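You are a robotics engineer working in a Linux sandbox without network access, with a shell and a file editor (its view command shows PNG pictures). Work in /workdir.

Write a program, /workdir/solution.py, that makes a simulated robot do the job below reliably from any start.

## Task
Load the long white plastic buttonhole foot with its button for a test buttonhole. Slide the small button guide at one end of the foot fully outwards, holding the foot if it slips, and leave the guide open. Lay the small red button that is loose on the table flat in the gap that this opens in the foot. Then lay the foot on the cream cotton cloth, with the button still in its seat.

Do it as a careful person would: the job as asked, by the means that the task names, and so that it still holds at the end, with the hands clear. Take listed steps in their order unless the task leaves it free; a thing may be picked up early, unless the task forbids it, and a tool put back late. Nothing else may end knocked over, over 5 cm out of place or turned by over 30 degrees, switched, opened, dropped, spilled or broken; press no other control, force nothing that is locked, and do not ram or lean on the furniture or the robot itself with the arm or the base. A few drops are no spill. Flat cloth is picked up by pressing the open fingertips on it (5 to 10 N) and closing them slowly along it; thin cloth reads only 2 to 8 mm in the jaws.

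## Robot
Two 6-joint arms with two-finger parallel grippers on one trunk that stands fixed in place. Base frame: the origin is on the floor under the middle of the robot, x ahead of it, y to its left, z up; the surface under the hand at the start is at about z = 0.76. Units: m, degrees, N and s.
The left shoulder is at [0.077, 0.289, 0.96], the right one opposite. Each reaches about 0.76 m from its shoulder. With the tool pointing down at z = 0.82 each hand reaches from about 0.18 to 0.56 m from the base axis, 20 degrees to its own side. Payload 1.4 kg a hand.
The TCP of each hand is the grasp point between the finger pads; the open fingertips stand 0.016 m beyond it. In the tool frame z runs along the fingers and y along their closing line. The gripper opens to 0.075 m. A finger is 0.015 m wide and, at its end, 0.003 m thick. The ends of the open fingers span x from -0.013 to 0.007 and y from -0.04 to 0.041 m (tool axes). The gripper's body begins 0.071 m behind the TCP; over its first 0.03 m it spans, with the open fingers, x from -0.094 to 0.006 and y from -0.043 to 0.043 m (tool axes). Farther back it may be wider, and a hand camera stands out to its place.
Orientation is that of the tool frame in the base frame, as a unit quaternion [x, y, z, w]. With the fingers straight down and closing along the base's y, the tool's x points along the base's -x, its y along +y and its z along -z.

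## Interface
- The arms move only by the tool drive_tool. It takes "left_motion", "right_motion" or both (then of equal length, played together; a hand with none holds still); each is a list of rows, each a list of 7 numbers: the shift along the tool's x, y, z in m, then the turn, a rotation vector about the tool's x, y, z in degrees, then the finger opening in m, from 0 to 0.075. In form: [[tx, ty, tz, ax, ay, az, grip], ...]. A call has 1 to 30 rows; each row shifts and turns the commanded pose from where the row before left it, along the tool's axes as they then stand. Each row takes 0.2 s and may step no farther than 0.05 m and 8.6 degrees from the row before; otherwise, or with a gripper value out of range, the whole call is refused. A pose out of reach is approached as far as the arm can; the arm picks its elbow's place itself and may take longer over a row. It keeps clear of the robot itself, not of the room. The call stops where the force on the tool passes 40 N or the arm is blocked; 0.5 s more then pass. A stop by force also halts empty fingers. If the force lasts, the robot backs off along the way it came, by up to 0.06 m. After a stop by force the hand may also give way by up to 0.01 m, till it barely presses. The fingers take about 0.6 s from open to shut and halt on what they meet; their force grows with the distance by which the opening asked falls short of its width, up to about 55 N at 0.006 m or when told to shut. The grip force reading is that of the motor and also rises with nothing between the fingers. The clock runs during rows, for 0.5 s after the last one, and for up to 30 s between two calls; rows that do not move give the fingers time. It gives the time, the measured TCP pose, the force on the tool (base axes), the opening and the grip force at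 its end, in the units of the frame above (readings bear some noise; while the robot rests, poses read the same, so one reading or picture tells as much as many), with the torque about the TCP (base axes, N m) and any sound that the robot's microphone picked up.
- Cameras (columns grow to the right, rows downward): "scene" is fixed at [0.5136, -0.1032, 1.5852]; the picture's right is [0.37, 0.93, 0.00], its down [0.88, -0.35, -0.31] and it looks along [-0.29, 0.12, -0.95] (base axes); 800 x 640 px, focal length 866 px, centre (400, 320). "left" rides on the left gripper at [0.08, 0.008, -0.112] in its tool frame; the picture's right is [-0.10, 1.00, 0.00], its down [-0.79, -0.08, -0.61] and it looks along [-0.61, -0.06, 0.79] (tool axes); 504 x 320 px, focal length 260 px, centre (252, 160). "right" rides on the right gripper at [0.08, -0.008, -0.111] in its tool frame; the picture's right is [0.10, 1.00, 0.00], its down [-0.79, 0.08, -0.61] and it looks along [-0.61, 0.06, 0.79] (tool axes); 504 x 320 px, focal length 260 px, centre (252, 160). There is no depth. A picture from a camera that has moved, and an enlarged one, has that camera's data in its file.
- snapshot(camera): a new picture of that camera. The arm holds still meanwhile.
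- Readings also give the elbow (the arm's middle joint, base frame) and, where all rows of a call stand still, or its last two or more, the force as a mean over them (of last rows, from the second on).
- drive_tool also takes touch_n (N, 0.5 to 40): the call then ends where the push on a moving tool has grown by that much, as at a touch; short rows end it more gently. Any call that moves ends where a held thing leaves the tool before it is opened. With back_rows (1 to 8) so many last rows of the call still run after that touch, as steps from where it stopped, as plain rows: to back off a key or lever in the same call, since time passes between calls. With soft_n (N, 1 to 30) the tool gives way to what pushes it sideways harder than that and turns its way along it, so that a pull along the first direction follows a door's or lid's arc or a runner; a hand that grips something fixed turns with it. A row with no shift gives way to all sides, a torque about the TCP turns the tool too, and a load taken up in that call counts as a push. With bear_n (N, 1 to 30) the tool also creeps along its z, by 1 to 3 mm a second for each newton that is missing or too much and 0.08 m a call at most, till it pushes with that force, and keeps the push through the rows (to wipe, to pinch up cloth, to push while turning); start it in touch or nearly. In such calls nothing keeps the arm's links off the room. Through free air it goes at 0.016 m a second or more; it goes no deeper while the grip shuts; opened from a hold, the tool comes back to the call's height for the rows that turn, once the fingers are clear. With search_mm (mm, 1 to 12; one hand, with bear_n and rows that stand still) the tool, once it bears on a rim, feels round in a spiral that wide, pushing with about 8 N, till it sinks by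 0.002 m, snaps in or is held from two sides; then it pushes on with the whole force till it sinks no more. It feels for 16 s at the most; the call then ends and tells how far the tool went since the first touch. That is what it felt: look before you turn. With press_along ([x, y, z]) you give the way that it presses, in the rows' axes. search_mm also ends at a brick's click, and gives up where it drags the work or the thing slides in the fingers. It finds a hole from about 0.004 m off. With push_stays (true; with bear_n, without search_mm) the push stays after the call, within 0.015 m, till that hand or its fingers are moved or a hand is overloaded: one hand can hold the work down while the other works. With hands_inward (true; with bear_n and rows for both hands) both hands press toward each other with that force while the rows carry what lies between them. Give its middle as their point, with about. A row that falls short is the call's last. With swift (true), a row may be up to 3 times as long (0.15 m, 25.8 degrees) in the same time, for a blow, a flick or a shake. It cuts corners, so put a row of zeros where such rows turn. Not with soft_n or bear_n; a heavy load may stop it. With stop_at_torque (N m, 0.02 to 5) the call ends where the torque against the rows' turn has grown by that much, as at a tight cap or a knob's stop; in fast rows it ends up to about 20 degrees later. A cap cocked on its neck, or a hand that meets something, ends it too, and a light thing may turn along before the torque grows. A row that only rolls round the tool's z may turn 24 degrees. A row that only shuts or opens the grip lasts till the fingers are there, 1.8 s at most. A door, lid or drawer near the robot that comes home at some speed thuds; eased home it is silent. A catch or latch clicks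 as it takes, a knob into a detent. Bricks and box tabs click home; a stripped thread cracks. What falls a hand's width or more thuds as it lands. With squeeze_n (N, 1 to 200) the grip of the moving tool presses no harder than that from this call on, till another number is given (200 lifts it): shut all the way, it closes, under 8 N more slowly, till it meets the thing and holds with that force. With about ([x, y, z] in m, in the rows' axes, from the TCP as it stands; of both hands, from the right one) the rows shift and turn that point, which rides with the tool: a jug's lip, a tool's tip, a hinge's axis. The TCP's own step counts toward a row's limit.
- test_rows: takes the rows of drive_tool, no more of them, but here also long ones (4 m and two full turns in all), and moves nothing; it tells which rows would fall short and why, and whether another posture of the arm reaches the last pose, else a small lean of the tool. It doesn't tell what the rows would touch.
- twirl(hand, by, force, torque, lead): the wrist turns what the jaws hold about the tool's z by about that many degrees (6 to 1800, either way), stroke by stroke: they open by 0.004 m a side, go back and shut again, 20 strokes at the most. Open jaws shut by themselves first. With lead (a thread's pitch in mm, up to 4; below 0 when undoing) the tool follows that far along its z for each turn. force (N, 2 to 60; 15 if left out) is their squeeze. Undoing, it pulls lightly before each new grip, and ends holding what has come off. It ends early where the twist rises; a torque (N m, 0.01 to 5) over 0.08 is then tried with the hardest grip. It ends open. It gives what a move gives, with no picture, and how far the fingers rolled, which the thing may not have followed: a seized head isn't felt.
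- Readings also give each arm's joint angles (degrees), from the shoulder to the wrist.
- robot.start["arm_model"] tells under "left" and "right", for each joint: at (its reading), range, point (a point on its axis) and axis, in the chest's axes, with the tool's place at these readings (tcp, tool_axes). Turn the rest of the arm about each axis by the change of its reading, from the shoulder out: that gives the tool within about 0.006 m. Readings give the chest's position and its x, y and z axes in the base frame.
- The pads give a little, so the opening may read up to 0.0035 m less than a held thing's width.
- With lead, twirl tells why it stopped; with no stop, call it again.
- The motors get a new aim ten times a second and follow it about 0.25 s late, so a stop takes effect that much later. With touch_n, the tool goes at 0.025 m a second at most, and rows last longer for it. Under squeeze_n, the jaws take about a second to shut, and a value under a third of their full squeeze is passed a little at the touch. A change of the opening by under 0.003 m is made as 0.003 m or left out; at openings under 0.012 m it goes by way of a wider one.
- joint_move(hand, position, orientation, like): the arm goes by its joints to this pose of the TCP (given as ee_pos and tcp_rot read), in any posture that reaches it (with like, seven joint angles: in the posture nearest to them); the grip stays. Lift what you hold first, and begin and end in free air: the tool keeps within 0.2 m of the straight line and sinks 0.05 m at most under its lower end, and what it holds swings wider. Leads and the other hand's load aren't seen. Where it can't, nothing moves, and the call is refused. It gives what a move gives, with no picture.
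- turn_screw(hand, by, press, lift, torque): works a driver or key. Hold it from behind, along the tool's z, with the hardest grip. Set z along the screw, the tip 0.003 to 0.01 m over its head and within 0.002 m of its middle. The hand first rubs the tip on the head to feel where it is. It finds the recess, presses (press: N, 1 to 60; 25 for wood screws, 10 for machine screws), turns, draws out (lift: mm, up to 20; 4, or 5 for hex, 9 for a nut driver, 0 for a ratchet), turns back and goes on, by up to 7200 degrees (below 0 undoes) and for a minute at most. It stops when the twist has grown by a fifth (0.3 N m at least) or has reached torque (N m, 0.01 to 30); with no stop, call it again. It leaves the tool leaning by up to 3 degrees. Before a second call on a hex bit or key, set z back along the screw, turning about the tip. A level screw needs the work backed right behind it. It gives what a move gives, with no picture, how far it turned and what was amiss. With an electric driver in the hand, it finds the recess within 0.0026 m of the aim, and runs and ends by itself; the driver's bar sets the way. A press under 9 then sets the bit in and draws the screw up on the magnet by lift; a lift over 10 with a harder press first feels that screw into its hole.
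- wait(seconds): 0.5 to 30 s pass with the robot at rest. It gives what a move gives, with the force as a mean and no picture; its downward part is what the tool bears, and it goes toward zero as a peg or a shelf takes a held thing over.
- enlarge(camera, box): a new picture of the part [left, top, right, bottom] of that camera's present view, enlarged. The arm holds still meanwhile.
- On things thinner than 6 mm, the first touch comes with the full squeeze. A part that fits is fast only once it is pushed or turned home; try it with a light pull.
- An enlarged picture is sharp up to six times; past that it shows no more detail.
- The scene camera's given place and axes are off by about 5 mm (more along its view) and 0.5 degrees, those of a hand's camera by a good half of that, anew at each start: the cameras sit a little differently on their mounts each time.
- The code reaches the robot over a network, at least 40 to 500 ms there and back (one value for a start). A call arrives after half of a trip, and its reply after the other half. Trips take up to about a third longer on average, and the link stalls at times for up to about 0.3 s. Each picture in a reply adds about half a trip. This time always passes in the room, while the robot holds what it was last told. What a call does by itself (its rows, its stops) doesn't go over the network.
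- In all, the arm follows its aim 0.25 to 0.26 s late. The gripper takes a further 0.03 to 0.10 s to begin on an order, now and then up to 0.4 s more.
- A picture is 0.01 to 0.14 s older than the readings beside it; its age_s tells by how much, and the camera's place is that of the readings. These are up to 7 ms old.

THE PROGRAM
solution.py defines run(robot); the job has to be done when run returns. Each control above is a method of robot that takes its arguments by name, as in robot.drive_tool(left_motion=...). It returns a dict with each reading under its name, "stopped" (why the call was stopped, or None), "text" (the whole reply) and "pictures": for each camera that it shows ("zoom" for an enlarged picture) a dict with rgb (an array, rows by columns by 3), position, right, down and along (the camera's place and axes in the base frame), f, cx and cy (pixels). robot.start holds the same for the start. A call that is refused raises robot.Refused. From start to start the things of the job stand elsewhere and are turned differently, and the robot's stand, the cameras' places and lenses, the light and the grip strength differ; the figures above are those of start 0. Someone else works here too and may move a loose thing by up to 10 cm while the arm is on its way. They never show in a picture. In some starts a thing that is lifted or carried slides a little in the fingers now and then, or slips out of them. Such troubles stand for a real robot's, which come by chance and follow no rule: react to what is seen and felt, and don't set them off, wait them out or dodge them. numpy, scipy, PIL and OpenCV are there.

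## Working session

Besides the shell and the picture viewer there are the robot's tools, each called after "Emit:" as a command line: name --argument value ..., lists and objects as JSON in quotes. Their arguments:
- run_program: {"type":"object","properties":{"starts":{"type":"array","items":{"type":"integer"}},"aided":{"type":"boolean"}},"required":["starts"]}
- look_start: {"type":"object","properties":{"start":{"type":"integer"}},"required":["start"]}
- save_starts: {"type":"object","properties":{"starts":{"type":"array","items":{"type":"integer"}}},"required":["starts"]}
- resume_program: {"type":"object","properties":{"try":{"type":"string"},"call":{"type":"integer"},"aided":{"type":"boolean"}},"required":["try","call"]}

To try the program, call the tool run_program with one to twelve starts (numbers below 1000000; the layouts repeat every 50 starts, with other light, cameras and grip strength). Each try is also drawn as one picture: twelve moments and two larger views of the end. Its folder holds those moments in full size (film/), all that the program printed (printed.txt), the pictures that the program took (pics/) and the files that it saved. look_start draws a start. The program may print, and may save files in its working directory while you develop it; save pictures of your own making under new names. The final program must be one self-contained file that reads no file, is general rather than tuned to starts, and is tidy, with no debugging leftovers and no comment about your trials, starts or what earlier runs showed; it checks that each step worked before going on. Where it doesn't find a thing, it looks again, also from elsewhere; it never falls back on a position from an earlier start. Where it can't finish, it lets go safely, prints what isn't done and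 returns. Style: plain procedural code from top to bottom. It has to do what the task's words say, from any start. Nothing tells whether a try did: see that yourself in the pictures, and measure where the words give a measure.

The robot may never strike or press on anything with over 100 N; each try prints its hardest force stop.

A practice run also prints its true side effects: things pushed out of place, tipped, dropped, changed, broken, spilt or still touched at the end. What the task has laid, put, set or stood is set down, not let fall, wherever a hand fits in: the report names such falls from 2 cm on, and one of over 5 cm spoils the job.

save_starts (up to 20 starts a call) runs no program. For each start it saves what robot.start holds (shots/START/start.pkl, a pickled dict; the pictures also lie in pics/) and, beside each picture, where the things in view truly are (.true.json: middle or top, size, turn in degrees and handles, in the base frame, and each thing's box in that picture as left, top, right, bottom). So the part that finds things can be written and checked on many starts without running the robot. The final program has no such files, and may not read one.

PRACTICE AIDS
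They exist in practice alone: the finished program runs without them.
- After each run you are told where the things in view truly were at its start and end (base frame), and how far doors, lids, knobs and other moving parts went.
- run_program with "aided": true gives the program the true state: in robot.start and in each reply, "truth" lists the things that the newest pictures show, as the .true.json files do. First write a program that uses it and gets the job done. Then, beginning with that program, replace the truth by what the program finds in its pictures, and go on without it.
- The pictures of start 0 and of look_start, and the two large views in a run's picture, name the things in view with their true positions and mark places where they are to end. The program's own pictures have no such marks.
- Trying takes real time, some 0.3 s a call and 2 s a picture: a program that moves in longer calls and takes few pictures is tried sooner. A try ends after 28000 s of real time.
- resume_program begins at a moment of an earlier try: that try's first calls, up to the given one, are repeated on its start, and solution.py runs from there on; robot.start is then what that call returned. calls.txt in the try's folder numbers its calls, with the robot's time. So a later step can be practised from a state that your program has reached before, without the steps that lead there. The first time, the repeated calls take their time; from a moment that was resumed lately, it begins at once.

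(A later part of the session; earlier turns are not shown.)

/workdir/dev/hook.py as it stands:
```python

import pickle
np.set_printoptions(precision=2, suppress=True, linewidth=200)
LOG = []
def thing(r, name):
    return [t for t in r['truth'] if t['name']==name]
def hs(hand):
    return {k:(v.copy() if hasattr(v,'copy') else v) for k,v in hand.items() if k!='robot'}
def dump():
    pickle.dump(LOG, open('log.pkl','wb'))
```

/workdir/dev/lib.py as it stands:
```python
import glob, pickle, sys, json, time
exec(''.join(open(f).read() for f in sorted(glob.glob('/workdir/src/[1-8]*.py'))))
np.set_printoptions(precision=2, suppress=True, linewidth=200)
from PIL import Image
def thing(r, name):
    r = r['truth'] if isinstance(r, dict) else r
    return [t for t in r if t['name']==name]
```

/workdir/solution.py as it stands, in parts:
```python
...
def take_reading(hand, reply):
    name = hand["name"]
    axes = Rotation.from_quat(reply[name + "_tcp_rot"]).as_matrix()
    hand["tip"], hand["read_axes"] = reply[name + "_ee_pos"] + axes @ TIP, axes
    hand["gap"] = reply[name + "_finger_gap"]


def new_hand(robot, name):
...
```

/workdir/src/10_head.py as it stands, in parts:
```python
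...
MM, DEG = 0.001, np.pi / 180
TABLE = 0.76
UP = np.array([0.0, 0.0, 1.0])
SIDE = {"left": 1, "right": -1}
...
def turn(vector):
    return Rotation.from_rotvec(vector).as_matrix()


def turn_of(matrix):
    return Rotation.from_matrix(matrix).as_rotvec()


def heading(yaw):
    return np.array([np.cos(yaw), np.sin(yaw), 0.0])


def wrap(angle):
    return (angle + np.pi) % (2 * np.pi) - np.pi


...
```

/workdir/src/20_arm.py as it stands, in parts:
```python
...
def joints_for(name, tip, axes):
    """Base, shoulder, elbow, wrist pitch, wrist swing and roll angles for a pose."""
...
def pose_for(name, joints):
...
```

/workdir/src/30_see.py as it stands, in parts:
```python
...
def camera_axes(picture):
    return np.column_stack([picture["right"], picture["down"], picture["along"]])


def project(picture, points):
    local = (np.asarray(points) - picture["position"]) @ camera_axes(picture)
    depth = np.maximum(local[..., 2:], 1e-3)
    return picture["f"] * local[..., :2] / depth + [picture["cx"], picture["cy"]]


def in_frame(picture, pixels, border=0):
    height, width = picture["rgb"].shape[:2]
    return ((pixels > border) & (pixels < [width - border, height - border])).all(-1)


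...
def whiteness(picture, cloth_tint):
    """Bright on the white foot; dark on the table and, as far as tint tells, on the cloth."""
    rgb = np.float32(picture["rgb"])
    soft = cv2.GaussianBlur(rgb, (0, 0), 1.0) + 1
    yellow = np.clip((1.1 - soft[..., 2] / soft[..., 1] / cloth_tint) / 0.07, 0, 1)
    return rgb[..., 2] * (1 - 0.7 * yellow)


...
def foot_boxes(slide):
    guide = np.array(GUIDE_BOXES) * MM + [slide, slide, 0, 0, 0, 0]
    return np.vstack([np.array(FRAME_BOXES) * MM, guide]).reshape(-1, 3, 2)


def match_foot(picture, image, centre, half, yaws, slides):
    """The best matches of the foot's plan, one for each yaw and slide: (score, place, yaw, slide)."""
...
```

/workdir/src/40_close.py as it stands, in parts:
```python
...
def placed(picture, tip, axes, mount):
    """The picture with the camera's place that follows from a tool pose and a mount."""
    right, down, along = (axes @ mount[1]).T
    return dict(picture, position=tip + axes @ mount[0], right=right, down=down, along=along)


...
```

```bash
cd /workdir; cat > src/50_foot.py <<'E'
# ---------------------------------------------------------------- measuring the foot

def outline(boxes, eye):
    """Points on the outline of a set of boxes as seen from the eye: box, point, outward normal."""
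    found = []
    for index, box in enumerate(boxes):
        for a in range(3):
            i, j = (a + 1) % 3, (a + 2) % 3
            steps = np.arange(box[a, 0] + 1.2 * MM, box[a, 1] - 1.2 * MM, 0.7 * MM)
            for si, sj in itertools.product((0, 1), (0, 1)):
                if ((eye[i] > box[i, si]) == si) == ((eye[j] > box[j, sj]) == sj):
                    continue
                points, outward = np.zeros((len(steps), 3)), np.zeros(3)
                points[:, a], points[:, i], points[:, j] = steps, box[i, si], box[j, sj]
                outward[i], outward[j] = si - 0.5, sj - 0.5
                normals = np.cross(np.eye(3)[a], points - eye)
                normals *= (np.sign(normals @ outward) / np.linalg.norm(normals, axis=1))[:, None]
                found.append(np.column_stack([np.full(len(steps), index), points, normals]))
    found = np.vstack(found)
    for beside in (0.2 * MM, 1 * MM):
        ray = found[:, 1:4] + beside * found[:, 4:] - eye
        reach = (boxes - eye[:, None]) / (ray[:, None, :, None] + 1e-12)
        found = found[(reach.min(3).max(2) >= reach.max(3).min(2)).all(1)]
    return found[:, 0].astype(int), found[:, 1:4], found[:, 4:]


def find_edges(picture, image, points, normals, reach):
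    """The bright-to-dark edge nearest each point, along its normal: pixel, direction, usable."""
    pixels = project(picture, points)
    across = project(picture, points + 0.1 * MM * normals) - pixels
    scale = np.linalg.norm(across, axis=1)
    across /= scale[:, None]
    span = max(2.5, reach / (0.1 * MM) * np.median(scale))
    steps = np.arange(-span - 1.5, span + 1.6, 0.5)
    probes = pixels[:, None] + steps[:, None] * across[:, None] - 0.5
    profiles = map_coordinates(image, [probes[..., 1], probes[..., 0]], order=1, mode="nearest")
    fall = -2 * gaussian_filter1d(profiles, 1.6, axis=1, order=1)
    peak = (fall * np.exp(-0.5 * (steps / span) ** 2)).argmax(1).clip(1, len(steps) - 2)
    before, top, after = (fall[np.arange(len(peak)), peak + k] for k in (-1, 0, 1))
    offset = steps[peak] + 0.25 * np.clip(
        (before - after) / np.minimum(before - 2 * top + after, -1e-6), -2, 2)
    visible = in_frame(picture, pixels, 4)
    if "hidden" in picture:
        visible &= map_coordinates(picture["hidden"], pixels.T[::-1], order=0, mode="nearest") == 0
    return pixels + offset[:, None] * across, across, visible, top > 5
E
cat > dev/t.py <<'E'
exec(open('dev/lib.py').read())
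M=pickle.load(open('dev/mounts.pkl','rb'))
def fit(pic,img,x,B):
    x=x.copy(); x0=x.copy()
    Rm=lambda x: turn([x[3],x[4],0])@turn(UP*x[5])
    for reach in (3,2,1,1):
        bi,X,N=outline(B,Rm(x).T@(pic['position']-x[:3]))
        U,n,vis,ok=find_edges(pic,img,X@Rm(x).T+x[:3],N@Rm(x).T,reach*MM); ok&=vis
        f=lambda v: np.r_[((project(pic,X[ok]@Rm(v).T+v[:3])-U[ok])*n[ok]).sum(1)+v[6], v[3:5]/0.1*reach,(v[2]-x0[2])/0.01*reach,v[6]*3]
        s=least_squares(f,x,loss='cauchy',f_scale=max(0.3,reach*0.3),x_scale=[.001]*3+[.01]*3+[.3]); x=s.x
    return x,np.median(abs(s.fun)),ok.sum(),(U[ok],n[ok],X[ok])
OUT=[]
for s in (20,4,28):
    L=pickle.load(open(f'runs/007_start{s}/log.pkl','rb'))
    for e in L:
        if e[0]=='view':
            h,z,tr=e[1:]
            f=thing(tr,'white buttonhole foot')
            if not f: print('none');continue
            f=f[0]; yaw=(f['yaw']+90)*DEG; c=np.array(f['centre']); c[2]=TABLE; c-=1.85*MM*heading(yaw+np.pi/2)
            pic=placed(z,h['tip'],h['read_axes'],M[s,h['name']]); img=whiteness(pic,0.88)
            sc,at,yw,_=match_foot(pic,img,c,0.04,yaw+np.arange(-8,9,2)*DEG,[0])[0]
            x,res,n,m=fit(pic,np.float32(pic['rgb'][...,2]),np.r_[at,0,0,yw,0],foot_boxes(0))
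            q=joints_for(h['name'],h['tip'],h['read_axes'])
            print(s,h['name'][0],'q',(q/DEG).round(0),'sc %.2f'%sc,'d',(x[:3]-c)*1000,'tilt',x[3:5]/DEG,'yaw %.1f'%(wrap(x[5]-yaw)/DEG),'b %.2f res %.2f'%(x[6],res),n)
            OUT.append((s,h,pic,x,c,yaw,m,res))
pickle.dump(OUT,open('dev/views.pkl','wb'))
E
python dev/t.py
```

```text
20 l q [-52.  63.  51.  66.   0.  -1.] sc 0.83 d [ -8.39 -14.73   4.17] tilt [-2.58 -2.51] yaw 1.6 b 0.19 res 0.15 526
20 l q [-52.  52.  57.  71.   0.  -1.] sc 0.86 d [ -6.68 -17.24   3.63] tilt [-4.17 -4.08] yaw 1.5 b 0.15 res 0.12 662
20 l q [-52.  55.  66.  59.   0.  -1.] sc 0.75 d [ -7.26 -13.74   2.66] tilt [-4.01 -2.82] yaw 1.4 b 0.23 res 0.21 616
20 l q [-40.  43.  85.  51.  -0. -78.] sc 0.54 d [ -1.39 -12.99   8.12] tilt [-4.97 -0.87] yaw 1.4 b 0.16 res 0.13 381
20 l q [-46.  54.  65.  60.  -0. -39.] sc 0.84 d [ -4.68 -14.82   3.98] tilt [-3.76 -2.83] yaw 1.3 b 0.13 res 0.19 654
20 l q [-60.  60.  54.  66.  -0.  36.] sc 0.75 d [-12.61 -14.22   4.24] tilt [-0.76  0.89] yaw 1.3 b 0.40 res 0.16 372
20 l q [-65.  44.  84.  52.  -0.  76.] sc 0.82 d [-13.53 -12.62   3.69] tilt [-2.77  1.06] yaw 1.3 b 0.37 res 0.14 433
20 l q [-52.  40.  92.  28.  -0.  -1.] sc 0.70 d [ -7.91 -15.88   6.42] tilt [-3.82 -1.96] yaw 1.5 b 0.22 res 0.16 496
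20 l q [-52.  63.  50.  67.   0.  -1.] sc 0.84 d [ -9.62 -15.19   3.11] tilt [-2.71 -2.65] yaw 1.5 b 0.24 res 0.14 523
20 r q [46. 52. 71. 56.  0. -0.] sc 0.61 d [-4.39  3.54  5.54] tilt [-0.9   2.63] yaw -2.0 b 0.17 res 0.12 478
20 r q [46. 42. 76. 62.  0. -0.] sc 0.88 d [-3.65  3.06  5.97] tilt [-1.5  0.1] yaw -2.1 b 0.23 res 0.12 535
20 r q [46. 47. 82. 52.  0. -1.] sc 0.84 d [-2.4   3.09  5.72] tilt [-1.02 -0.18] yaw -2.2 b 0.14 res 0.11 550
20 r q [ 58.  33. 103.  44.   0. -79.] sc 0.88 d [-3.85  1.22  2.67] tilt [1.22 1.26] yaw -2.0 b 0.19 res 0.18 655
20 r q [ 55.  46.  81.  54.   1. -37.] sc 0.73 d [-4.48  1.51  4.41] tilt [-0.    1.78] yaw -2.1 b 0.18 res 0.12 495
20 r q [38. 44. 85. 52.  0. 37.] sc 0.89 d [-1.49  4.47  3.73] tilt [-0.51  0.05] yaw -2.3 b 0.00 res 0.13 555
20 r q [ 34.  33. 103.  44.  -0.  78.] sc 0.88 d [0.69 3.03 1.77] tilt [-0.15 -0.52] yaw -2.3 b 0.15 res 0.19 666
20 r q [ 46.  33. 104.  23.   1.  -1.] sc 0.51 d [-3.33  3.76  5.11] tilt [-0.98 -0.55] yaw -2.2 b 0.10 res 0.15 448
20 r q [46. 52. 71. 56.  0. -0.] sc 0.63 d [-3.85  3.92  5.57] tilt [-0.55  2.47] yaw -2.1 b 0.17 res 0.13 481
4 l q [-45.  63.  51.  66.  -0.   1.] sc 0.75 d [ -1.39 -14.29   2.07] tilt [-0.72 -5.25] yaw 0.2 b 0.12 res 0.12 529
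4 l q [-45.  52.  58.  70.   0.   1.] sc 0.68 d [  1.85 -15.66   3.76] tilt [-0.79 -4.52] yaw 0.2 b 0.10 res 0.11 617
4 l q [-45.  55.  65.  59.   0.   1.] sc 0.71 d [ -1.63 -14.7    3.21] tilt [-1.64 -5.1 ] yaw 0.1 b 0.06 res 0.12 560
4 l q [-33.  42.  88.  50.  -0. -77.] sc 0.70 d [  1.73 -11.33   2.53] tilt [-1.72 -5.63] yaw 0.0 b 0.10 res 0.13 402
4 l q [-39.  51.  71.  58.   0. -38.] sc 0.75 d [ -0.14 -14.07   1.65] tilt [-2.19 -6.07] yaw -0.3 b -0.24 res 0.29 660
4 l q [-53.  56.  61.  62.   0.  37.] sc 0.72 d [ -3.64 -18.26   4.69] tilt [-1.61 -1.7 ] yaw -0.3 b 0.12 res 0.14 525
4 l q [-57.  41.  89.  49.  -0.  79.] sc 0.64 d [ -4.18 -18.52   7.31] tilt [-4.25  0.38] yaw 0.3 b -0.34 res 0.18 577
4 l q [-45.  40.  92.  28.  -1.   1.] sc 0.63 d [  1.74 -17.76   4.76] tilt [-3.32 -7.57] yaw 0.3 b -0.14 res 0.24 531
4 l q [-45.  63.  51.  66.   0.   0.] sc 0.74 d [ -2.49 -16.19   2.73] tilt [-0.68 -5.96] yaw 0.0 b 0.06 res 0.13 530
4 r q [47. 67. 43. 70. -0.  1.] sc 0.67 d [-2.72  4.83  4.5 ] tilt [-0.24 -2.63] yaw -0.3 b 0.11 res 0.11 429
4 r q [47. 55. 52. 73. -0.  1.] sc 0.73 d [-1.25  3.53  3.87] tilt [ 0.48 -3.24] yaw -0.5 b 0.04 res 0.11 572
4 r q [47. 58. 60. 62. -0.  1.] sc 0.69 d [-0.79  2.89  4.44] tilt [ 1.09 -1.52] yaw -0.4 b -0.48 res 0.17 577
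4 r q [ 59.  45.  83.  52.  -0. -77.] sc 0.62 d [-1.98  3.4   5.06] tilt [-0.15  2.35] yaw -0.4 b 0.06 res 0.13 428
4 r q [ 55.  61.  52.  67.   0. -36.] sc 0.51 d [-2.17  3.08  7.73] tilt [-2.18  1.15] yaw -0.5 b 0.18 res 0.15 328
4 r q [40. 54. 66. 61.  0. 40.] sc 0.75 d [0.01 3.05 4.63] tilt [-0.72 -1.58] yaw -1.0 b -0.95 res 0.21 651
4 r q [34. 44. 84. 52.  0. 79.] sc 0.72 d [2.14 2.8  1.81] tilt [ 0.35 -2.72] yaw -0.6 b 0.01 res 0.12 521
4 r q [47. 42. 88. 30. -1.  1.] sc 0.61 d [1.25 6.99 0.66] tilt [ 2.56 -3.99] yaw -0.1 b -1.01 res 0.12 423
4 r q [47. 67. 43. 70. -0.  1.] sc 0.65 d [-1.04  4.    5.84] tilt [-0.16 -2.15] yaw -0.5 b 0.11 res 0.13 435
28 l q [-45.  49.  78.  53.  -0.   0.] sc 0.75 d [ -8.33 -18.03  -1.  ] tilt [-3.63 -0.01] yaw 2.6 b 0.22 res 0.16 505
28 l q [-45.  38.  82.  59.  -0.   0.] sc 0.92 d [ -5.52 -18.93   2.42] tilt [-2.22 -0.29] yaw 2.7 b 0.15 res 0.13 569
28 l q [-45.  43.  88.  48.   0.  -0.] sc 0.89 d [ -7.2  -16.33   1.79] tilt [-3.06 -0.69] yaw 2.7 b 0.16 res 0.15 573
28 l q [-34.  29. 109.  41.   0. -79.] sc 0.85 d [  1.04 -13.86   4.87] tilt [-2.77 -2.68] yaw 3.1 b 0.27 res 0.17 653
28 l q [-36.  41.  90.  49.   0. -37.] sc 0.89 d [ -2.6  -15.89   2.33] tilt [-2.26 -0.96] yaw 2.9 b 0.27 res 0.14 523
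28 l q [-54.  42.  88.  50.   0.  36.] sc 0.90 d [-12.26 -17.64  -0.98] tilt [-4.56 -0.02] yaw 2.6 b 0.18 res 0.13 607
28 l q [-57.  30. 109.  42.   0.  79.] sc 0.85 d [-11.65 -16.1    1.94] tilt [-5.05 -0.01] yaw 2.5 b 0.28 res 0.13 661
28 l q [-45.  30. 108.  22.  -0.  -0.] sc 0.67 d [ -6.42 -18.2    6.26] tilt [-3.54 -1.02] yaw 2.4 b 0.09 res 0.16 500
28 l q [-45.  49.  78.  53.   0.  -0.] sc 0.73 d [ -8.37 -18.3   -1.24] tilt [-3.3  0.1] yaw 2.6 b 0.20 res 0.15 504
28 r q [55. 64. 49. 67.  0.  1.] sc 0.84 d [-4.61  6.5   2.78] tilt [ 2.22 -0.92] yaw -1.5 b 0.07 res 0.21 657
28 r q [55. 53. 56. 71. -0.  1.] sc 0.86 d [-3.95  7.58  3.22] tilt [ 2.7  -1.14] yaw -1.2 b -0.06 res 0.18 655
28 r q [55. 56. 64. 60. -0.  1.] sc 0.77 d [-4.35  6.35  2.51] tilt [ 2.09 -0.85] yaw -1.5 b 0.11 res 0.15 611
28 r q [ 68.  46.  80.  54.  -0. -76.] sc 0.72 d [-6.05  5.18  5.43] tilt [-0.72 -1.06] yaw -1.4 b 0.22 res 0.16 330
28 r q [ 62.  64.  47.  70.   0. -36.] sc 0.73 d [-5.73  4.57  5.17] tilt [ 0.04 -2.38] yaw -1.7 b 0.19 res 0.15 350
28 r q [47. 60. 54. 67.  2. 39.] sc 0.90 d [-3.36  6.95  3.09] tilt [ 2.   -0.53] yaw -1.4 b 0.03 res 0.19 568
28 r q [41. 42. 82. 52.  1. 78.] sc 0.52 d [0.04 7.8  9.09] tilt [4.15 2.36] yaw -1.6 b 0.05 res 0.12 356
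28 r q [55. 42. 88. 32. -1.  1.] sc 0.73 d [-3.76  7.92  2.98] tilt [ 2.3  -0.55] yaw -1.3 b 0.03 res 0.17 621
28 r q [54. 63. 48. 68.  1.  2.] sc 0.85 d [-3.32  6.29  2.7 ] tilt [ 2.48 -1.36] yaw -1.7 b -0.04 res 0.20 606
```

```bash
cd /workdir; cat > dev/t.py <<'E'
exec(open('dev/lib.py').read())
M=pickle.load(open('dev/mounts.pkl','rb'))
for s in (20,4):
    L=pickle.load(open(f'runs/007_start{s}/log.pkl','rb'))
    for e in L:
        if e[0]=='view':
            h,z,tr=e[1:]
            p=placed(z,h['tip'],h['read_axes'],h['given_mount'])
            q=joints_for(h['name'],h['tip'],h['read_axes'])
            print(s,h['name'][0],(z['position']-p['position'])*1000,turn_of(camera_axes(z)@camera_axes(p).T)/DEG, z['age_s'] if 'age_s' in z else '', 'aim-q',(h['aim']-q)/DEG)
print({k:v for k,v in z.items() if k!='rgb'})
E
python dev/t.py
```

```text
20 l [-0.06  1.16 -0.32] [-0.03 -0.04  0.04] 0.02 aim-q [ 0.14 -1.22  0.58 -0.36  0.22  0.  ]
20 l [-0.28  0.68  0.18] [-0.    0.01 -0.02] 0.029 aim-q [-0.17 -0.54  0.72 -0.62  0.23 -0.42]
20 l [-0.07  0.69  0.22] [0.08 0.15 0.07] 0.032 aim-q [ 0.11  1.   -0.35  0.2   0.06  0.19]
20 l [ 0.23 -0.09 -0.18] [ 0.06 -0.    0.05] 0.032 aim-q [ 0.15 -0.43 -0.07 -0.18 -0.29  0.3 ]
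20 l [-0.44 -0.12 -0.23] [0.07 0.06 0.03] 0.05 aim-q [-0.08 -1.   -0.25 -0.01 -0.23  0.06]
20 l [0.13 1.44 0.08] [-0.05 -0.03 -0.04] 0.03 aim-q [-0.06 -0.89  0.48 -0.51 -0.06  0.11]
20 l [1.23 0.41 0.84] [ 0.09 -0.02 -0.05] 0.023 aim-q [-0.13  0.74 -0.45  0.12  0.05  0.23]
20 l [-0.12  0.95  0.21] [0.12 0.08 0.05] 0.029 aim-q [-0.02  0.92 -0.22  0.34 -0.1   0.08]
20 l [-0.31  0.69  0.06] [ 0.05 -0.02 -0.01] 0.047 aim-q [-0.15  0.67  0.03  0.15  0.22  0.03]
20 r [-0.24 -0.09 -0.31] [-0.02 -0.02  0.05] 0.043 aim-q [ 0.27  0.79  0.24 -0.08 -0.33  0.32]
20 r [-0.03 -0.58  0.07] [-0.07  0.1  -0.02] 0.02 aim-q [-0.01 -1.07 -0.08 -0.01  0.4  -0.09]
20 r [-1.03 -0.56 -0.85] [-0.23  0.22  0.11] 0.023 aim-q [ 0.17  0.52  0.2  -0.13 -0.15 -0.01]
20 r [ 0.74 -1.2  -0.17] [-0.06 -0.05 -0.01] 0.046 aim-q [ 0.21 -0.78  0.04  0.09 -0.06  0.26]
20 r [ 0.1  -1.52 -0.14] [ 0.07 -0.02 -0.  ] 0.022 aim-q [ 0.08 -1.09  0.33 -0.1  -0.18  0.12]
20 r [-0.12 -0.04 -0.11] [0.04 0.   0.06] 0.046 aim-q [ 0.12 -0.84  0.34  0.42  0.35  0.24]
20 r [ 1.06  0.12 -0.25] [ 0.02  0.06 -0.01] 0.039 aim-q [-0.12  0.5   0.19  0.28 -0.06  0.06]
20 r [ 0.21 -0.59 -0.11] [ 0.04  0.14 -0.01] 0.034 aim-q [-0.06 -0.38 -0.03  0.47 -0.22  0.15]
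20 r [-0.12 -0.76 -0.17] [ 0.01  0.09 -0.01] 0.018 aim-q [ 0.2  -0.83 -0.09 -0.27  0.2   0.25]
4 l [ 0.05 -0.67 -0.23] [-0.02 -0.04 -0.01] 0.016 aim-q [ 0.22  0.78  0.05 -0.07  0.44  0.05]
4 l [ 0.19 -0.95  0.34] [-0.03  0.05  0.02] 0.014 aim-q [ 0.19 -0.33 -0.18 -0.01 -0.1   0.03]
4 l [ 0.21 -1.06  0.12] [ 0.11 -0.    0.05] 0.025 aim-q [ 0.08 -0.87  0.01  0.22  0.    0.09]
4 l [-0.23  0.44  0.21] [ 0.06  0.06 -0.02] 0.042 aim-q [ 0.14 -0.58 -0.13  0.31 -0.16  0.18]
4 l [ 0.51 -0.56  0.47] [0.2  0.13 0.02] 0.023 aim-q [-0.07 -0.67 -0.15  0.48  0.01  0.23]
4 l [-0.78 -1.31  0.03] [0.06 0.03 0.03] 0.037 aim-q [ 0.01  0.64 -0.21  0.23  0.2   0.39]
4 l [-1.26 -0.97  0.3 ] [ 0.01 -0.09 -0.03] 0.034 aim-q [ 0.13 -0.66 -0.15  0.18 -0.13  0.33]
4 l [-0.57 -0.83  0.8 ] [ 0.16  0.06 -0.03] 0.032 aim-q [ 0.   -0.54 -0.34  0.19 -0.32  0.05]
4 l [-0.09 -0.61  0.08] [ 0.18  0.06 -0.04] 0.032 aim-q [-0.17  0.63 -0.34  0.23  0.24 -0.07]
4 r [ 0.58  0.44 -0.25] [-0.06 -0.04  0.  ] 0.033 aim-q [ 0.16  0.66 -0.08  0.18 -0.14 -0.2 ]
4 r [ 0.6   0.73 -0.2 ] [-0.04 -0.07  0.16] 0.043 aim-q [ 0.17 -0.88 -0.14  0.06 -0.16  0.18]
4 r [ 0.55  0.84 -0.13] [-0.01 -0.13  0.08] 0.028 aim-q [ 0.2  -0.56  0.27 -0.37 -0.2   0.01]
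4 r [-0.41  2.15 -0.41] [ 0.11 -0.12  0.07] 0.036 aim-q [ 0.21 -0.65  0.48 -0.02 -0.16  0.13]
4 r [ 0.36  1.67 -0.24] [-0.01 -0.13  0.08] 0.023 aim-q [ 0.09 -0.81  0.17 -0.11  0.2   0.04]
4 r [ 0.36 -0.19 -0.04] [-0.04  0.02  0.08] 0.035 aim-q [-0.11 -0.83  0.11 -0.25 -0.01  0.03]
4 r [-0.71 -0.35 -0.71] [-0.05  0.14  0.06] 0.029 aim-q [-0.23 -0.65  0.14 -0.23  0.13 -0.05]
4 r [ 0.69  1.13 -0.13] [-0.07  0.04  0.03] 0.03 aim-q [ 0.21 -0.85  0.18  0.31 -0.18  0.09]
4 r [ 0.26  0.86 -1.31] [-0.15  0.15  0.06] 0.037 aim-q [ 0.18 -0.61  0.69 -0.34 -0.14  0.18]
{'position': array([ 0.33, -0.02,  0.91]), 'right': array([-0.78,  0.63, -0.  ]), 'down': array([0.5 , 0.62, 0.61]), 'along': array([ 0.38,  0.47, -0.79]), 'f': 260.0, 'cx': 252.0, 'cy': 160.0, 'age_s': 0.037}
```

```bash
cd /workdir; cat > dev/t.py <<'E'
exec(open('dev/lib.py').read())
M=pickle.load(open('dev/mounts.pkl','rb'))
V=pickle.load(open('dev/views.pkl','rb'))
RAW={}
for s in (20,4,28):
    L=pickle.load(open(f'runs/007_start{s}/log.pkl','rb'))
    RAW[s]=[e[2] for e in L if e[0]=='view']
for s in (20,28,4):
  W=[v for v in V if v[0]==s]
  for n in SIDE:
    for src in ('read','pic'):
        D=[]
        for v,z in zip(W,RAW[s]):
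            _,h,pic,x,c,yaw,m,res=v
            if h['name']!=n or x[6]<-0.1: continue
            tip,ax=h['tip'],h['read_axes']
            if src=='pic':
                ax=camera_axes(z)@h['given_mount'][1].T; ax=Rotation.from_matrix(ax).as_matrix(); tip=z['position']-ax@h['given_mount'][0]
            D.append((joints_for(n,tip,ax),z,m))
        def view_res(v,d,extra=np.zeros(3)):
            q,z,(U,nn,X)=d
            t0,a0=pose_for(n,q); r=np.hypot(*(t0[:2]-[0.06,0.3*SIDE[n]]))
            qq=q+v[:6]*DEG; qq[1]+=v[6]*DEG*(r-0.45)/0.1
            t,a=pose_for(n,qq); t=t+a@v[7:10]*MM+extra*MM
            p=placed(z,t,a,M[s,n])
            return ((project(p,X@turn(UP*(yaw+v[13]*DEG)).T+c+v[10:13]*MM)-U)*nn).sum(1)+0.15
        r=least_squares(lambda v:np.concatenate([view_res(v,d)/np.sqrt(len(d[2][0])) for d in D]+[v*0.02,v[7:13]*0.2]),np.zeros(14),loss='soft_l1',f_scale=0.1)
        E=np.array([least_squares(lambda e:view_res(r.x,d,e),np.zeros(3),loss='cauchy',f_scale=0.3).x for d in D])
        print(s,n,src,r.x,'rms',E.std(0))
E
python dev/t.py
```

```text
20 left read [ 2.46  0.95  0.16  2.65  1.11  3.33  0.18  0.67 -2.28 -0.61 -1.01 13.89  0.19  0.55] rms [0.44 0.33 1.14]
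20 left pic [ 2.45  0.95  0.21  2.77  1.18  3.08  0.12 -0.22 -1.8  -0.37 -1.04 14.97 -0.06  0.77] rms [0.49 0.41 1.34]
20 right read [-0.35  1.11 -0.01 -1.18 -0.21 -2.57 -0.59  0.54  1.64 -6.66  0.33  0.37  0.54  0.05] rms [0.39 0.69 1.14]
20 right pic [-0.53 -0.14  1.27 -0.85  0.27 -1.    0.3  -0.73 -1.86 -0.93 -1.54 -2.78  1.36 -1.71] rms [0.2  0.56 0.57]
28 left read [  1.61   0.86   1.01   1.81   0.83   2.85  -0.29   1.13  -0.61  -7.07 -11.     7.9    0.42   1.56] rms [0.32 0.63 0.88]
28 left pic [  1.4    0.87   0.87   1.73   1.13   3.08  -0.53   0.64  -0.24  -7.81 -10.44   7.84   0.33   1.06] rms [0.32 0.71 0.8 ]
28 right read [-1.21  0.96 -0.04  1.46 -0.29 -1.31 -0.05 -0.31 -0.06 -2.85 -0.71 -8.18 -0.02 -1.47] rms [0.56 0.52 1.08]
28 right pic [-1.04  1.08 -0.12  1.54 -0.41 -1.16 -0.01 -1.06 -1.09 -3.59 -0.71 -8.78  0.08 -1.43] rms [0.5  0.54 1.16]
4 left read [ 2.63  0.43  1.02  2.77 -1.64  1.42  0.49  0.27 -1.47  0.09 -7.    8.58 -0.03  1.38] rms [0.32 0.65 0.39]
4 left pic [ 2.68  0.43  0.92  2.89 -1.29  1.85  0.15  1.36 -2.91  0.06 -7.37  9.27 -0.04  0.94] rms [0.43 0.53 0.42]
4 right read [-0.74  0.07  1.08 -1.05  0.89  0.7   0.11  0.72 -3.06 -0.08 -0.06 -0.05 -0.37 -2.03] rms [0.55 0.4  0.89]
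4 right pic [-1.17  0.09  0.91 -0.69  1.49  1.72 -0.06  0.99 -3.78  0.07 -0.43 -0.42 -0.16 -3.38] rms [0.37 0.38 1.01]
```

```bash
cd /workdir; cat > dev/e6.py <<'E'
def run(robot):
    h = new_hand(robot, 'right')
    print(robot.start['text'][:1500])
    for k in range(3):
        r = robot.drive_tool(right_motion=[[0,0,0,0,0,0,0.075]]); print(r['right_ee_pos']*1000, r['right_joint angles'])
    r = robot.drive_tool(right_motion=[[0.003,0,0,0,0,0,0.075]]); print(r['text'])
    for k in range(3):
        r = robot.drive_tool(right_motion=[[0,0,-0.01,0,0,0,0.075]]*2); take_reading(h, r)
        print('moved', r['right_ee_pos']*1000, r['right_joint angles'], joints_for('right',h['tip'],h['read_axes'])/DEG)
        p = robot.snapshot(camera='right')['pictures']['right']; print('  pic', p['position']*1000, (p['position']-placed(p,h['tip'],h['read_axes'],h['given_mount'])['position'])*1000)
        for w in (0.5, 3):
            r = robot.wait(seconds=w); take_reading(h, r); print('  wait', r['right_ee_pos']*1000, r['right_joint angles'])
        p = robot.snapshot(camera='right')['pictures']['right']; print('  pic', p['position']*1000, (p['position']-placed(p,h['tip'],h['read_axes'],h['given_mount'])['position'])*1000)
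    print(robot.test_rows(right_motion=[[0.003,0,0,0,0,0,0.075]]))
E
cat > mk.sh <<'E'
#!/bin/bash
cd /workdir; cat src/[1-8]*.py dev/hook.py "$@" > solution.py
E
chmod +x mk.sh; ./mk.sh dev/e6.py; sed -n 1,40p runs/007_start28/printed.txt | tail -12; sed -n 118,135p runs/007_start28/calls.txt
```

```text
[4, 1, 3] [ 1.56 -1.97  2.52] 3 [2.21 0.88 0.33] [-3.19 -2.16 -1.24]
[0, 1, 3] [ 0.12 -0.48  0.5 ] 0  
right 57.24471996229518
[0, 1, 2] [0.47 0.39 1.  ] 7 [1.35 1.24 1.03 2.84 1.47 1.76 0.49] [-1.4 -0.4  2.1  1.2 -2.  -1.4  0.8]
[4, 1, 3] [-0.84  0.66 -1.1 ] 1 [0.46] [-0.6]
[0, 1, 3] [0.99 0.38 0.  ] 1 [0.28] [-0.7]
[0, 1, 2] [1.21 1.76 3.4 ] 10 [2.12 2.12 2.12 2.12 2.12 2.12 2.15 2.15 2.15 2.15] [3.3 3.3 3.3 3.3 3.3 3.3 3.4 3.4 3.4 3.4]
[4, 1, 3] [ 5.64 11.04 20.72] 6 [5.69 1.38 7.62 5.22 1.64 0.47] [ 1.41 -2.3  23.01 13.11  0.1  -0.8 ]
[0, 1, 3] [ 4.89 15.38 31.16] 10 [5.25 8.42 6.95 5.02 6.85 6.49 5.32 6.94 5.81 1.18] [-0.19 24.52 14.51 -2.18 23.32 15.01 -1.48 21.21 16.81 -1.69]
[0, 1, 2] [ 8.87 16.2  28.26] 10 [ 1.36  8.38 11.74  5.6   1.62  8.85  5.09  2.06  9.91 11.21] [ 1.61  4.31 26.64 13.31 -0.8  23.43 11.71 -0.7   5.51 25.74]
[4, 1, 3] [ 8.51 20.04 31.48] 10 [ 2.61  2.28 11.42  5.38  2.78  0.66 13.03  3.91  1.35  1.78] [ 1.42 -1.58 30.31 10.19 -0.23 -0.31 31.29 13.79 -0.16 -2.09]
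[0, 1, 3] [-0.47  9.64 18.11] 10 [7.96 2.58 6.27 5.85 3.86 6.81 8.45 8.34 7.71 5.17] [ 3.11 -2.59 20.51 14.21 -2.39 18.31 17.01 -1.08 21.02 12.71]
118 130.8 s drive_tool
119 131.8 s drive_tool
120 133.0 s drive_tool
121 134.0 s drive_tool
122 135.0 s drive_tool
123 136.0 s drive_tool
124 137.0 s drive_tool
125 137.1 s snapshot
126 139.2 s drive_tool
127 140.2 s drive_tool
128 141.2 s drive_tool
129 142.3 s drive_tool
130 143.3 s drive_tool
131 144.5 s drive_tool
132 145.5 s drive_tool
133 146.5 s drive_tool
134 146.6 s snapshot
135 150.1 s drive_tool
```

Emit:
resume_program --try "007_start28" --call 145 --aided true

```text
start 28: the program crashed; ended at 160 s after 0 calls; force stops 0; side effects: none; picture: runs/008_start28/film.png
truly, at the start (base frame, m): button guide plate middle [0.28, 0.087, 0.763], slid to 0.012 (shut 0.012, open 0.028); small button middle [0.374, 0.088, 0.761], turned 105.0 degrees; button seat top [0.274, 0.095, 0.763], turned 40.0 degrees; white buttonhole foot middle [0.315, 0.044, 0.764], turned 40.0 degrees; cotton sample piece middle [0.47, 0.032, 0.76], its own corners [[0.391, 0.097, 0.761], [0.397, -0.031, 0.76], [0.544, -0.03, 0.761], [0.538, 0.098, 0.76]], 100% lying open; small button middle [0.41, -0.072, 0.761], turned -27.0 degrees; buttonhole foot carriage middle [0.332, 0.026, 0.762], slid to -0.0 (shut 0.0, open 0.034); zigzag presser foot middle [0.465, -0.165, 0.763], turned -90.0 degrees; large button middle [0.515, -0.065, 0.761], turned -77.0 degrees; spare bobbin middle [0.475, -0.225, 0.766], turned -52.0 degrees; lint brush middle [0.399, 0.308, 0.763], turned -78.0 degrees; cloth offcut middle [0.439, 0.218, 0.761], its own corners [[0.398, 0.243, 0.76], [0.43, 0.18, 0.76], [0.479, 0.192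, 0.76], [0.447, 0.255, 0.76]], 100% lying open; thimble middle [0.48, 0.315, 0.771], turned -90.0 degrees; accessory tray middle [0.571, -0.246, 0.812], slid to 0.0 (shut 0.0, open 0.1); tailors chalk middle [0.519, 0.172, 0.763], turned -64.0 degrees; needle bar middle [0.6, -0.301, 0.918], slid to 0.0 (shut 0.0, open 0.03)
truly, at the end (base frame, m): button guide plate middle [0.28, 0.087, 0.763], slid to 0.012 (shut 0.012, open 0.028); small button middle [0.374, 0.088, 0.761], turned 105.0 degrees; button seat top [0.274, 0.095, 0.763], turned 40.0 degrees; white buttonhole foot middle [0.315, 0.044, 0.764], turned 40.0 degrees; cotton sample piece middle [0.47, 0.032, 0.76], its own corners [[0.391, 0.097, 0.761], [0.397, -0.031, 0.76], [0.544, -0.03, 0.761], [0.538, 0.098, 0.76]], 100% lying open; buttonhole foot carriage middle [0.332, 0.026, 0.762], slid to -0.0 (shut 0.0, open 0.034); small button middle [0.41, -0.072, 0.761], turned -27.0 degrees; cloth offcut middle [0.439, 0.218, 0.761], its own corners [[0.398, 0.243, 0.76], [0.43, 0.18, 0.76], [0.479, 0.192, 0.76], [0.447, 0.255, 0.76]], 100% lying open; tailors chalk middle [0.519, 0.172, 0.763], turned -64.0 degrees; large button middle [0.515, -0.065, 0.761], turned -77.0 degrees; lint brush middle [0.399, 0.308, 0.763], turned -78.0 degrees; zigzag presser foot middle [0.465, -0.165, 0.763], turned -90.0 degrees; thimble middle [0.48, 0.315, 0.771], turned -90.0 degrees; small button middle [0.591, 0.215, 0.765], turned -11.0 degrees; shirt placket strip middle [0.647, 0.05, 0.761], its own corners [[0.592, -0.067, 0.76], [0.682, -0.073, 0.76], [0.696, 0.165, 0.762], [0.607, 0.17, 0.763]], 100% lying open; spare bobbin middle [0.475, -0.225, 0.766], turned -52.0 degrees
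truly, parts that move: button guide plate slides from 12 (shut) to 28 (open) mm: 12 at the start, 12 to 12 on the way, 12 at the end; buttonhole foot carriage slides from 0 (shut) to 34 (open) mm: -0 at the start, -0 to -0 on the way, -0 at the end; accessory tray slides from 0 (shut) to 100 (open) mm: 0 at the start, 0 to 0 on the way, 0 at the end; needle bar slides from 0 (shut) to 30 (open) mm: 0 at the start, 0 to 0 on the way, 0 at the end; presser foot holder slides from 0 (shut) to 7 (open) mm: 0.1 at the start, 0.1 to 0.1 on the way, 0.1 at the end
Traceback (most recent call last):
  File "solution.py", line 471, in run
    h = new_hand(robot, 'right')
  File "solution.py", line 130, in new_hand
    picture, axes = robot.start["pictures"][name], hand["read_axes"]
                    ~~~~~~~~~~~~~~~~~~~~~~~^^^^^^
KeyError: 'right'
```

```bash
cd /workdir; sed -i 's|picture, axes = robot.start\["pictures"\]\[name\], hand\["read_axes"\]|picture, axes = robot.snapshot(camera=name)["pictures"][name], hand["read_axes"]|' src/20_arm.py; ./mk.sh dev/e6.py
```

```text
(no output)
```

Emit:
resume_program --try "007_start28" --call 145 --aided true

```text
start 28: the program ran to its end; ended at 182 s after 21 calls; force stops 0; side effects: none; picture: runs/009_start28/film.png
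truly, at the start (base frame, m): button guide plate middle [0.28, 0.087, 0.763], slid to 0.012 (shut 0.012, open 0.028); small button middle [0.374, 0.088, 0.761], turned 105.0 degrees; button seat top [0.274, 0.095, 0.763], turned 40.0 degrees; white buttonhole foot middle [0.315, 0.044, 0.764], turned 40.0 degrees; cotton sample piece middle [0.47, 0.032, 0.76], its own corners [[0.391, 0.097, 0.761], [0.397, -0.031, 0.76], [0.544, -0.03, 0.761], [0.538, 0.098, 0.76]], 100% lying open; small button middle [0.41, -0.072, 0.761], turned -27.0 degrees; buttonhole foot carriage middle [0.332, 0.026, 0.762], slid to -0.0 (shut 0.0, open 0.034); zigzag presser foot middle [0.465, -0.165, 0.763], turned -90.0 degrees; large button middle [0.515, -0.065, 0.761], turned -77.0 degrees; spare bobbin middle [0.475, -0.225, 0.766], turned -52.0 degrees; lint brush middle [0.399, 0.308, 0.763], turned -78.0 degrees; cloth offcut middle [0.439, 0.218, 0.761], its own corners [[0.398, 0.243, 0.76], [0.43, 0.18, 0.76], [0.479, 0.192, 0.76], [0.447, 0.255, 0.76]], 100% lying open; thimble middle [0.48, 0.315, 0.771], turned -90.0 degrees; accessory tray middle [0.571, -0.246, 0.812], slid to 0.0 (shut 0.0, open 0.1); tailors chalk middle [0.519, 0.172, 0.763], turned -64.0 degrees; needle bar middle [0.6, -0.301, 0.918], slid to 0.0 (shut 0.0, open 0.03)
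truly, at the end (base frame, m): button guide plate middle [0.28, 0.087, 0.763], slid to 0.012 (shut 0.012, open 0.028); small button middle [0.374, 0.088, 0.761], turned 105.0 degrees; white buttonhole foot middle [0.315, 0.044, 0.764], turned 40.0 degrees; cotton sample piece middle [0.47, 0.032, 0.76], its own corners [[0.391, 0.097, 0.761], [0.397, -0.031, 0.76], [0.544, -0.03, 0.761], [0.538, 0.098, 0.76]], 100% lying open; buttonhole foot carriage middle [0.332, 0.026, 0.762], slid to -0.0 (shut 0.0, open 0.034); small button middle [0.41, -0.072, 0.761], turned -27.0 degrees; cloth offcut middle [0.439, 0.218, 0.761], its own corners [[0.398, 0.243, 0.76], [0.43, 0.18, 0.76], [0.479, 0.192, 0.76], [0.447, 0.255, 0.76]], 100% lying open; tailors chalk middle [0.519, 0.172, 0.763], turned -64.0 degrees; lint brush middle [0.399, 0.308, 0.763], turned -78.0 degrees; zigzag presser foot middle [0.465, -0.165, 0.763], turned -90.0 degrees; thimble middle [0.48, 0.315, 0.771], turned -90.0 degrees; small button middle [0.591, 0.215, 0.765], turned -11.0 degrees; shirt placket strip middle [0.647, 0.05, 0.761], its own corners [[0.592, -0.067, 0.76], [0.682, -0.073, 0.76], [0.696, 0.165, 0.762], [0.607, 0.17, 0.763]], 100% lying open; large button middle [0.594, 0.251, 0.765], turned -55.0 degrees; small button middle [0.611, 0.244, 0.765], turned -51.0 degrees; creased cotton piece middle [0.478, 0.581, 0.773], its own corners [[0.373, 0.713, 0.774], [0.367, 0.47, 0.783], [0.567, 0.456, 0.774], [0.577, 0.699, 0.773]], 100% lying open
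truly, parts that move: button guide plate slides from 12 (shut) to 28 (open) mm: 12 at the start, 12 to 12 on the way, 12 at the end; buttonhole foot carriage slides from 0 (shut) to 34 (open) mm: -0 at the start, -0 to -0 on the way, -0 at the end; accessory tray slides from 0 (shut) to 100 (open) mm: 0 at the start, 0 to 0 on the way, 0 at the end; needle bar slides from 0 (shut) to 30 (open) mm: 0 at the start, 0 to 0 on the way, 0 at the end
0.76], 'corners': [[0.544, -0.03, 0.761], [0.538, 0.098, 0.76], [0.391, 0.097, 0.761], [0.397, -0.031, 0.76]], 'top_z': 0.761, 'own_corners': [[0.391, 0.097, 0.761], [0.397, -0.031, 0.76], [0.544, -0.03, 0.761], [0.538, 0.098, 0.76]], 'lies_open': 1.0}, {'name': 'buttonhole foot carriage', 'centre': [0.332, 0.026, 0.762], 'moves': 'slides', 'axis': [-0.64, 0.76, 0.0], 'now': -0.0, 'shut_open': [0.0, 0.034]}, {'name': 'small button', 'centre': [0.41, -0.072, 0.761], 'size': [0.015, 0.015, 0.003], 'yaw': -27.0, 'tilt': 0, 'foot_top_z': [0.76, 0.763]}, {'name': 'cloth offcut', 'centre': [0.439, 0.218, 0.761], 'corners': [[0.479, 0.192, 0.76], [0.447, 0.255, 0.76], [0.398, 0.243, 0.76], [0.43, 0.18, 0.76]], 'top_z': 0.763, 'own_corners': [[0.398, 0.243, 0.76], [0.43, 0.18, 0.76], [0.479, 0.192, 0.76], [0.447, 0.255, 0.76]], 'lies_open': 1.0}, {'name': 'tailors chalk', 'centre': [0.519, 0.172, 0.763], 'size': [0.045, 0.04, 0.007], 'yaw': -64.0, 'tilt': 0, 'foot_top_z': [0.76, 0.767]}, {'name': 'lint brush', 'centre': [0.399, 0.308, 0.763], 'size': [0.103, 0.01, 0.007], 'yaw': -78.0, 'tilt': 0, 'foot_top_z': [0.76, 0.767]}, {'name': 'zigzag presser foot', 'centre': [0.465, -0.165, 0.763], 'size': [0.016, 0.031, 0.006], 'yaw': -90.0, 'tilt': 0, 'foot_top_z': [0.76, 0.766]}, {'name': 'thimble', 'centre': [0.48, 0.315, 0.771], 'size': [0.018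, 0.017, 0.021], 'yaw': -90.0, 'tilt': 0, 'foot_top_z': [0.76, 0.781]}, {'name': 'small button', 'centre': [0.591, 0.215, 0.765], 'size': [0.015, 0.015, 0.003], 'yaw': -11.0, 'tilt': 0, 'foot_top_z': [0.764, 0.767]}, {'name': 'shirt placket strip', 'centre': [0.647, 0.05, 0.761], 'corners': [[0.696, 0.165, 0.762], [0.607, 0.17, 0.763], [0.592, -0.067, 0.76], [0.682, -0.073, 0.76]], 'top_z': 0.763, 'own_corners': [[0.592, -0.067, 0.76], [0.682, -0.073, 0.76], [0.696, 0.165, 0.762], [0.607, 0.17, 0.763]], 'lies_open': 1.0}, {'name': 'large button', 'centre': [0.594, 0.251, 0.765], 'size': [0.02, 0.02, 0.003], 'yaw': -55.0, 'tilt': 0, 'foot_top_z': [0.764, 0.767]}, {'name': 'small button', 'centre': [0.611, 0.244, 0.765], 'size': [0.015, 0.015, 0.003], 'yaw': -51.0, 'tilt': 0, 'foot_top_z': [0.764, 0.767]}, {'name': 'creased cotton piece', 'centre': [0.478, 0.581, 0.773], 'corners': [[0.577, 0.699, 0.773], [0.373, 0.713, 0.774], [0.367, 0.47, 0.783], [0.567, 0.456, 0.774]], 'top_z': 0.783, 'own_corners': [[0.373, 0.713, 0.774], [0.367, 0.47, 0.783], [0.567, 0.456, 0.774], [0.577, 0.699, 0.773]], 'lies_open': 1.0}], 'pictures': {}}
```

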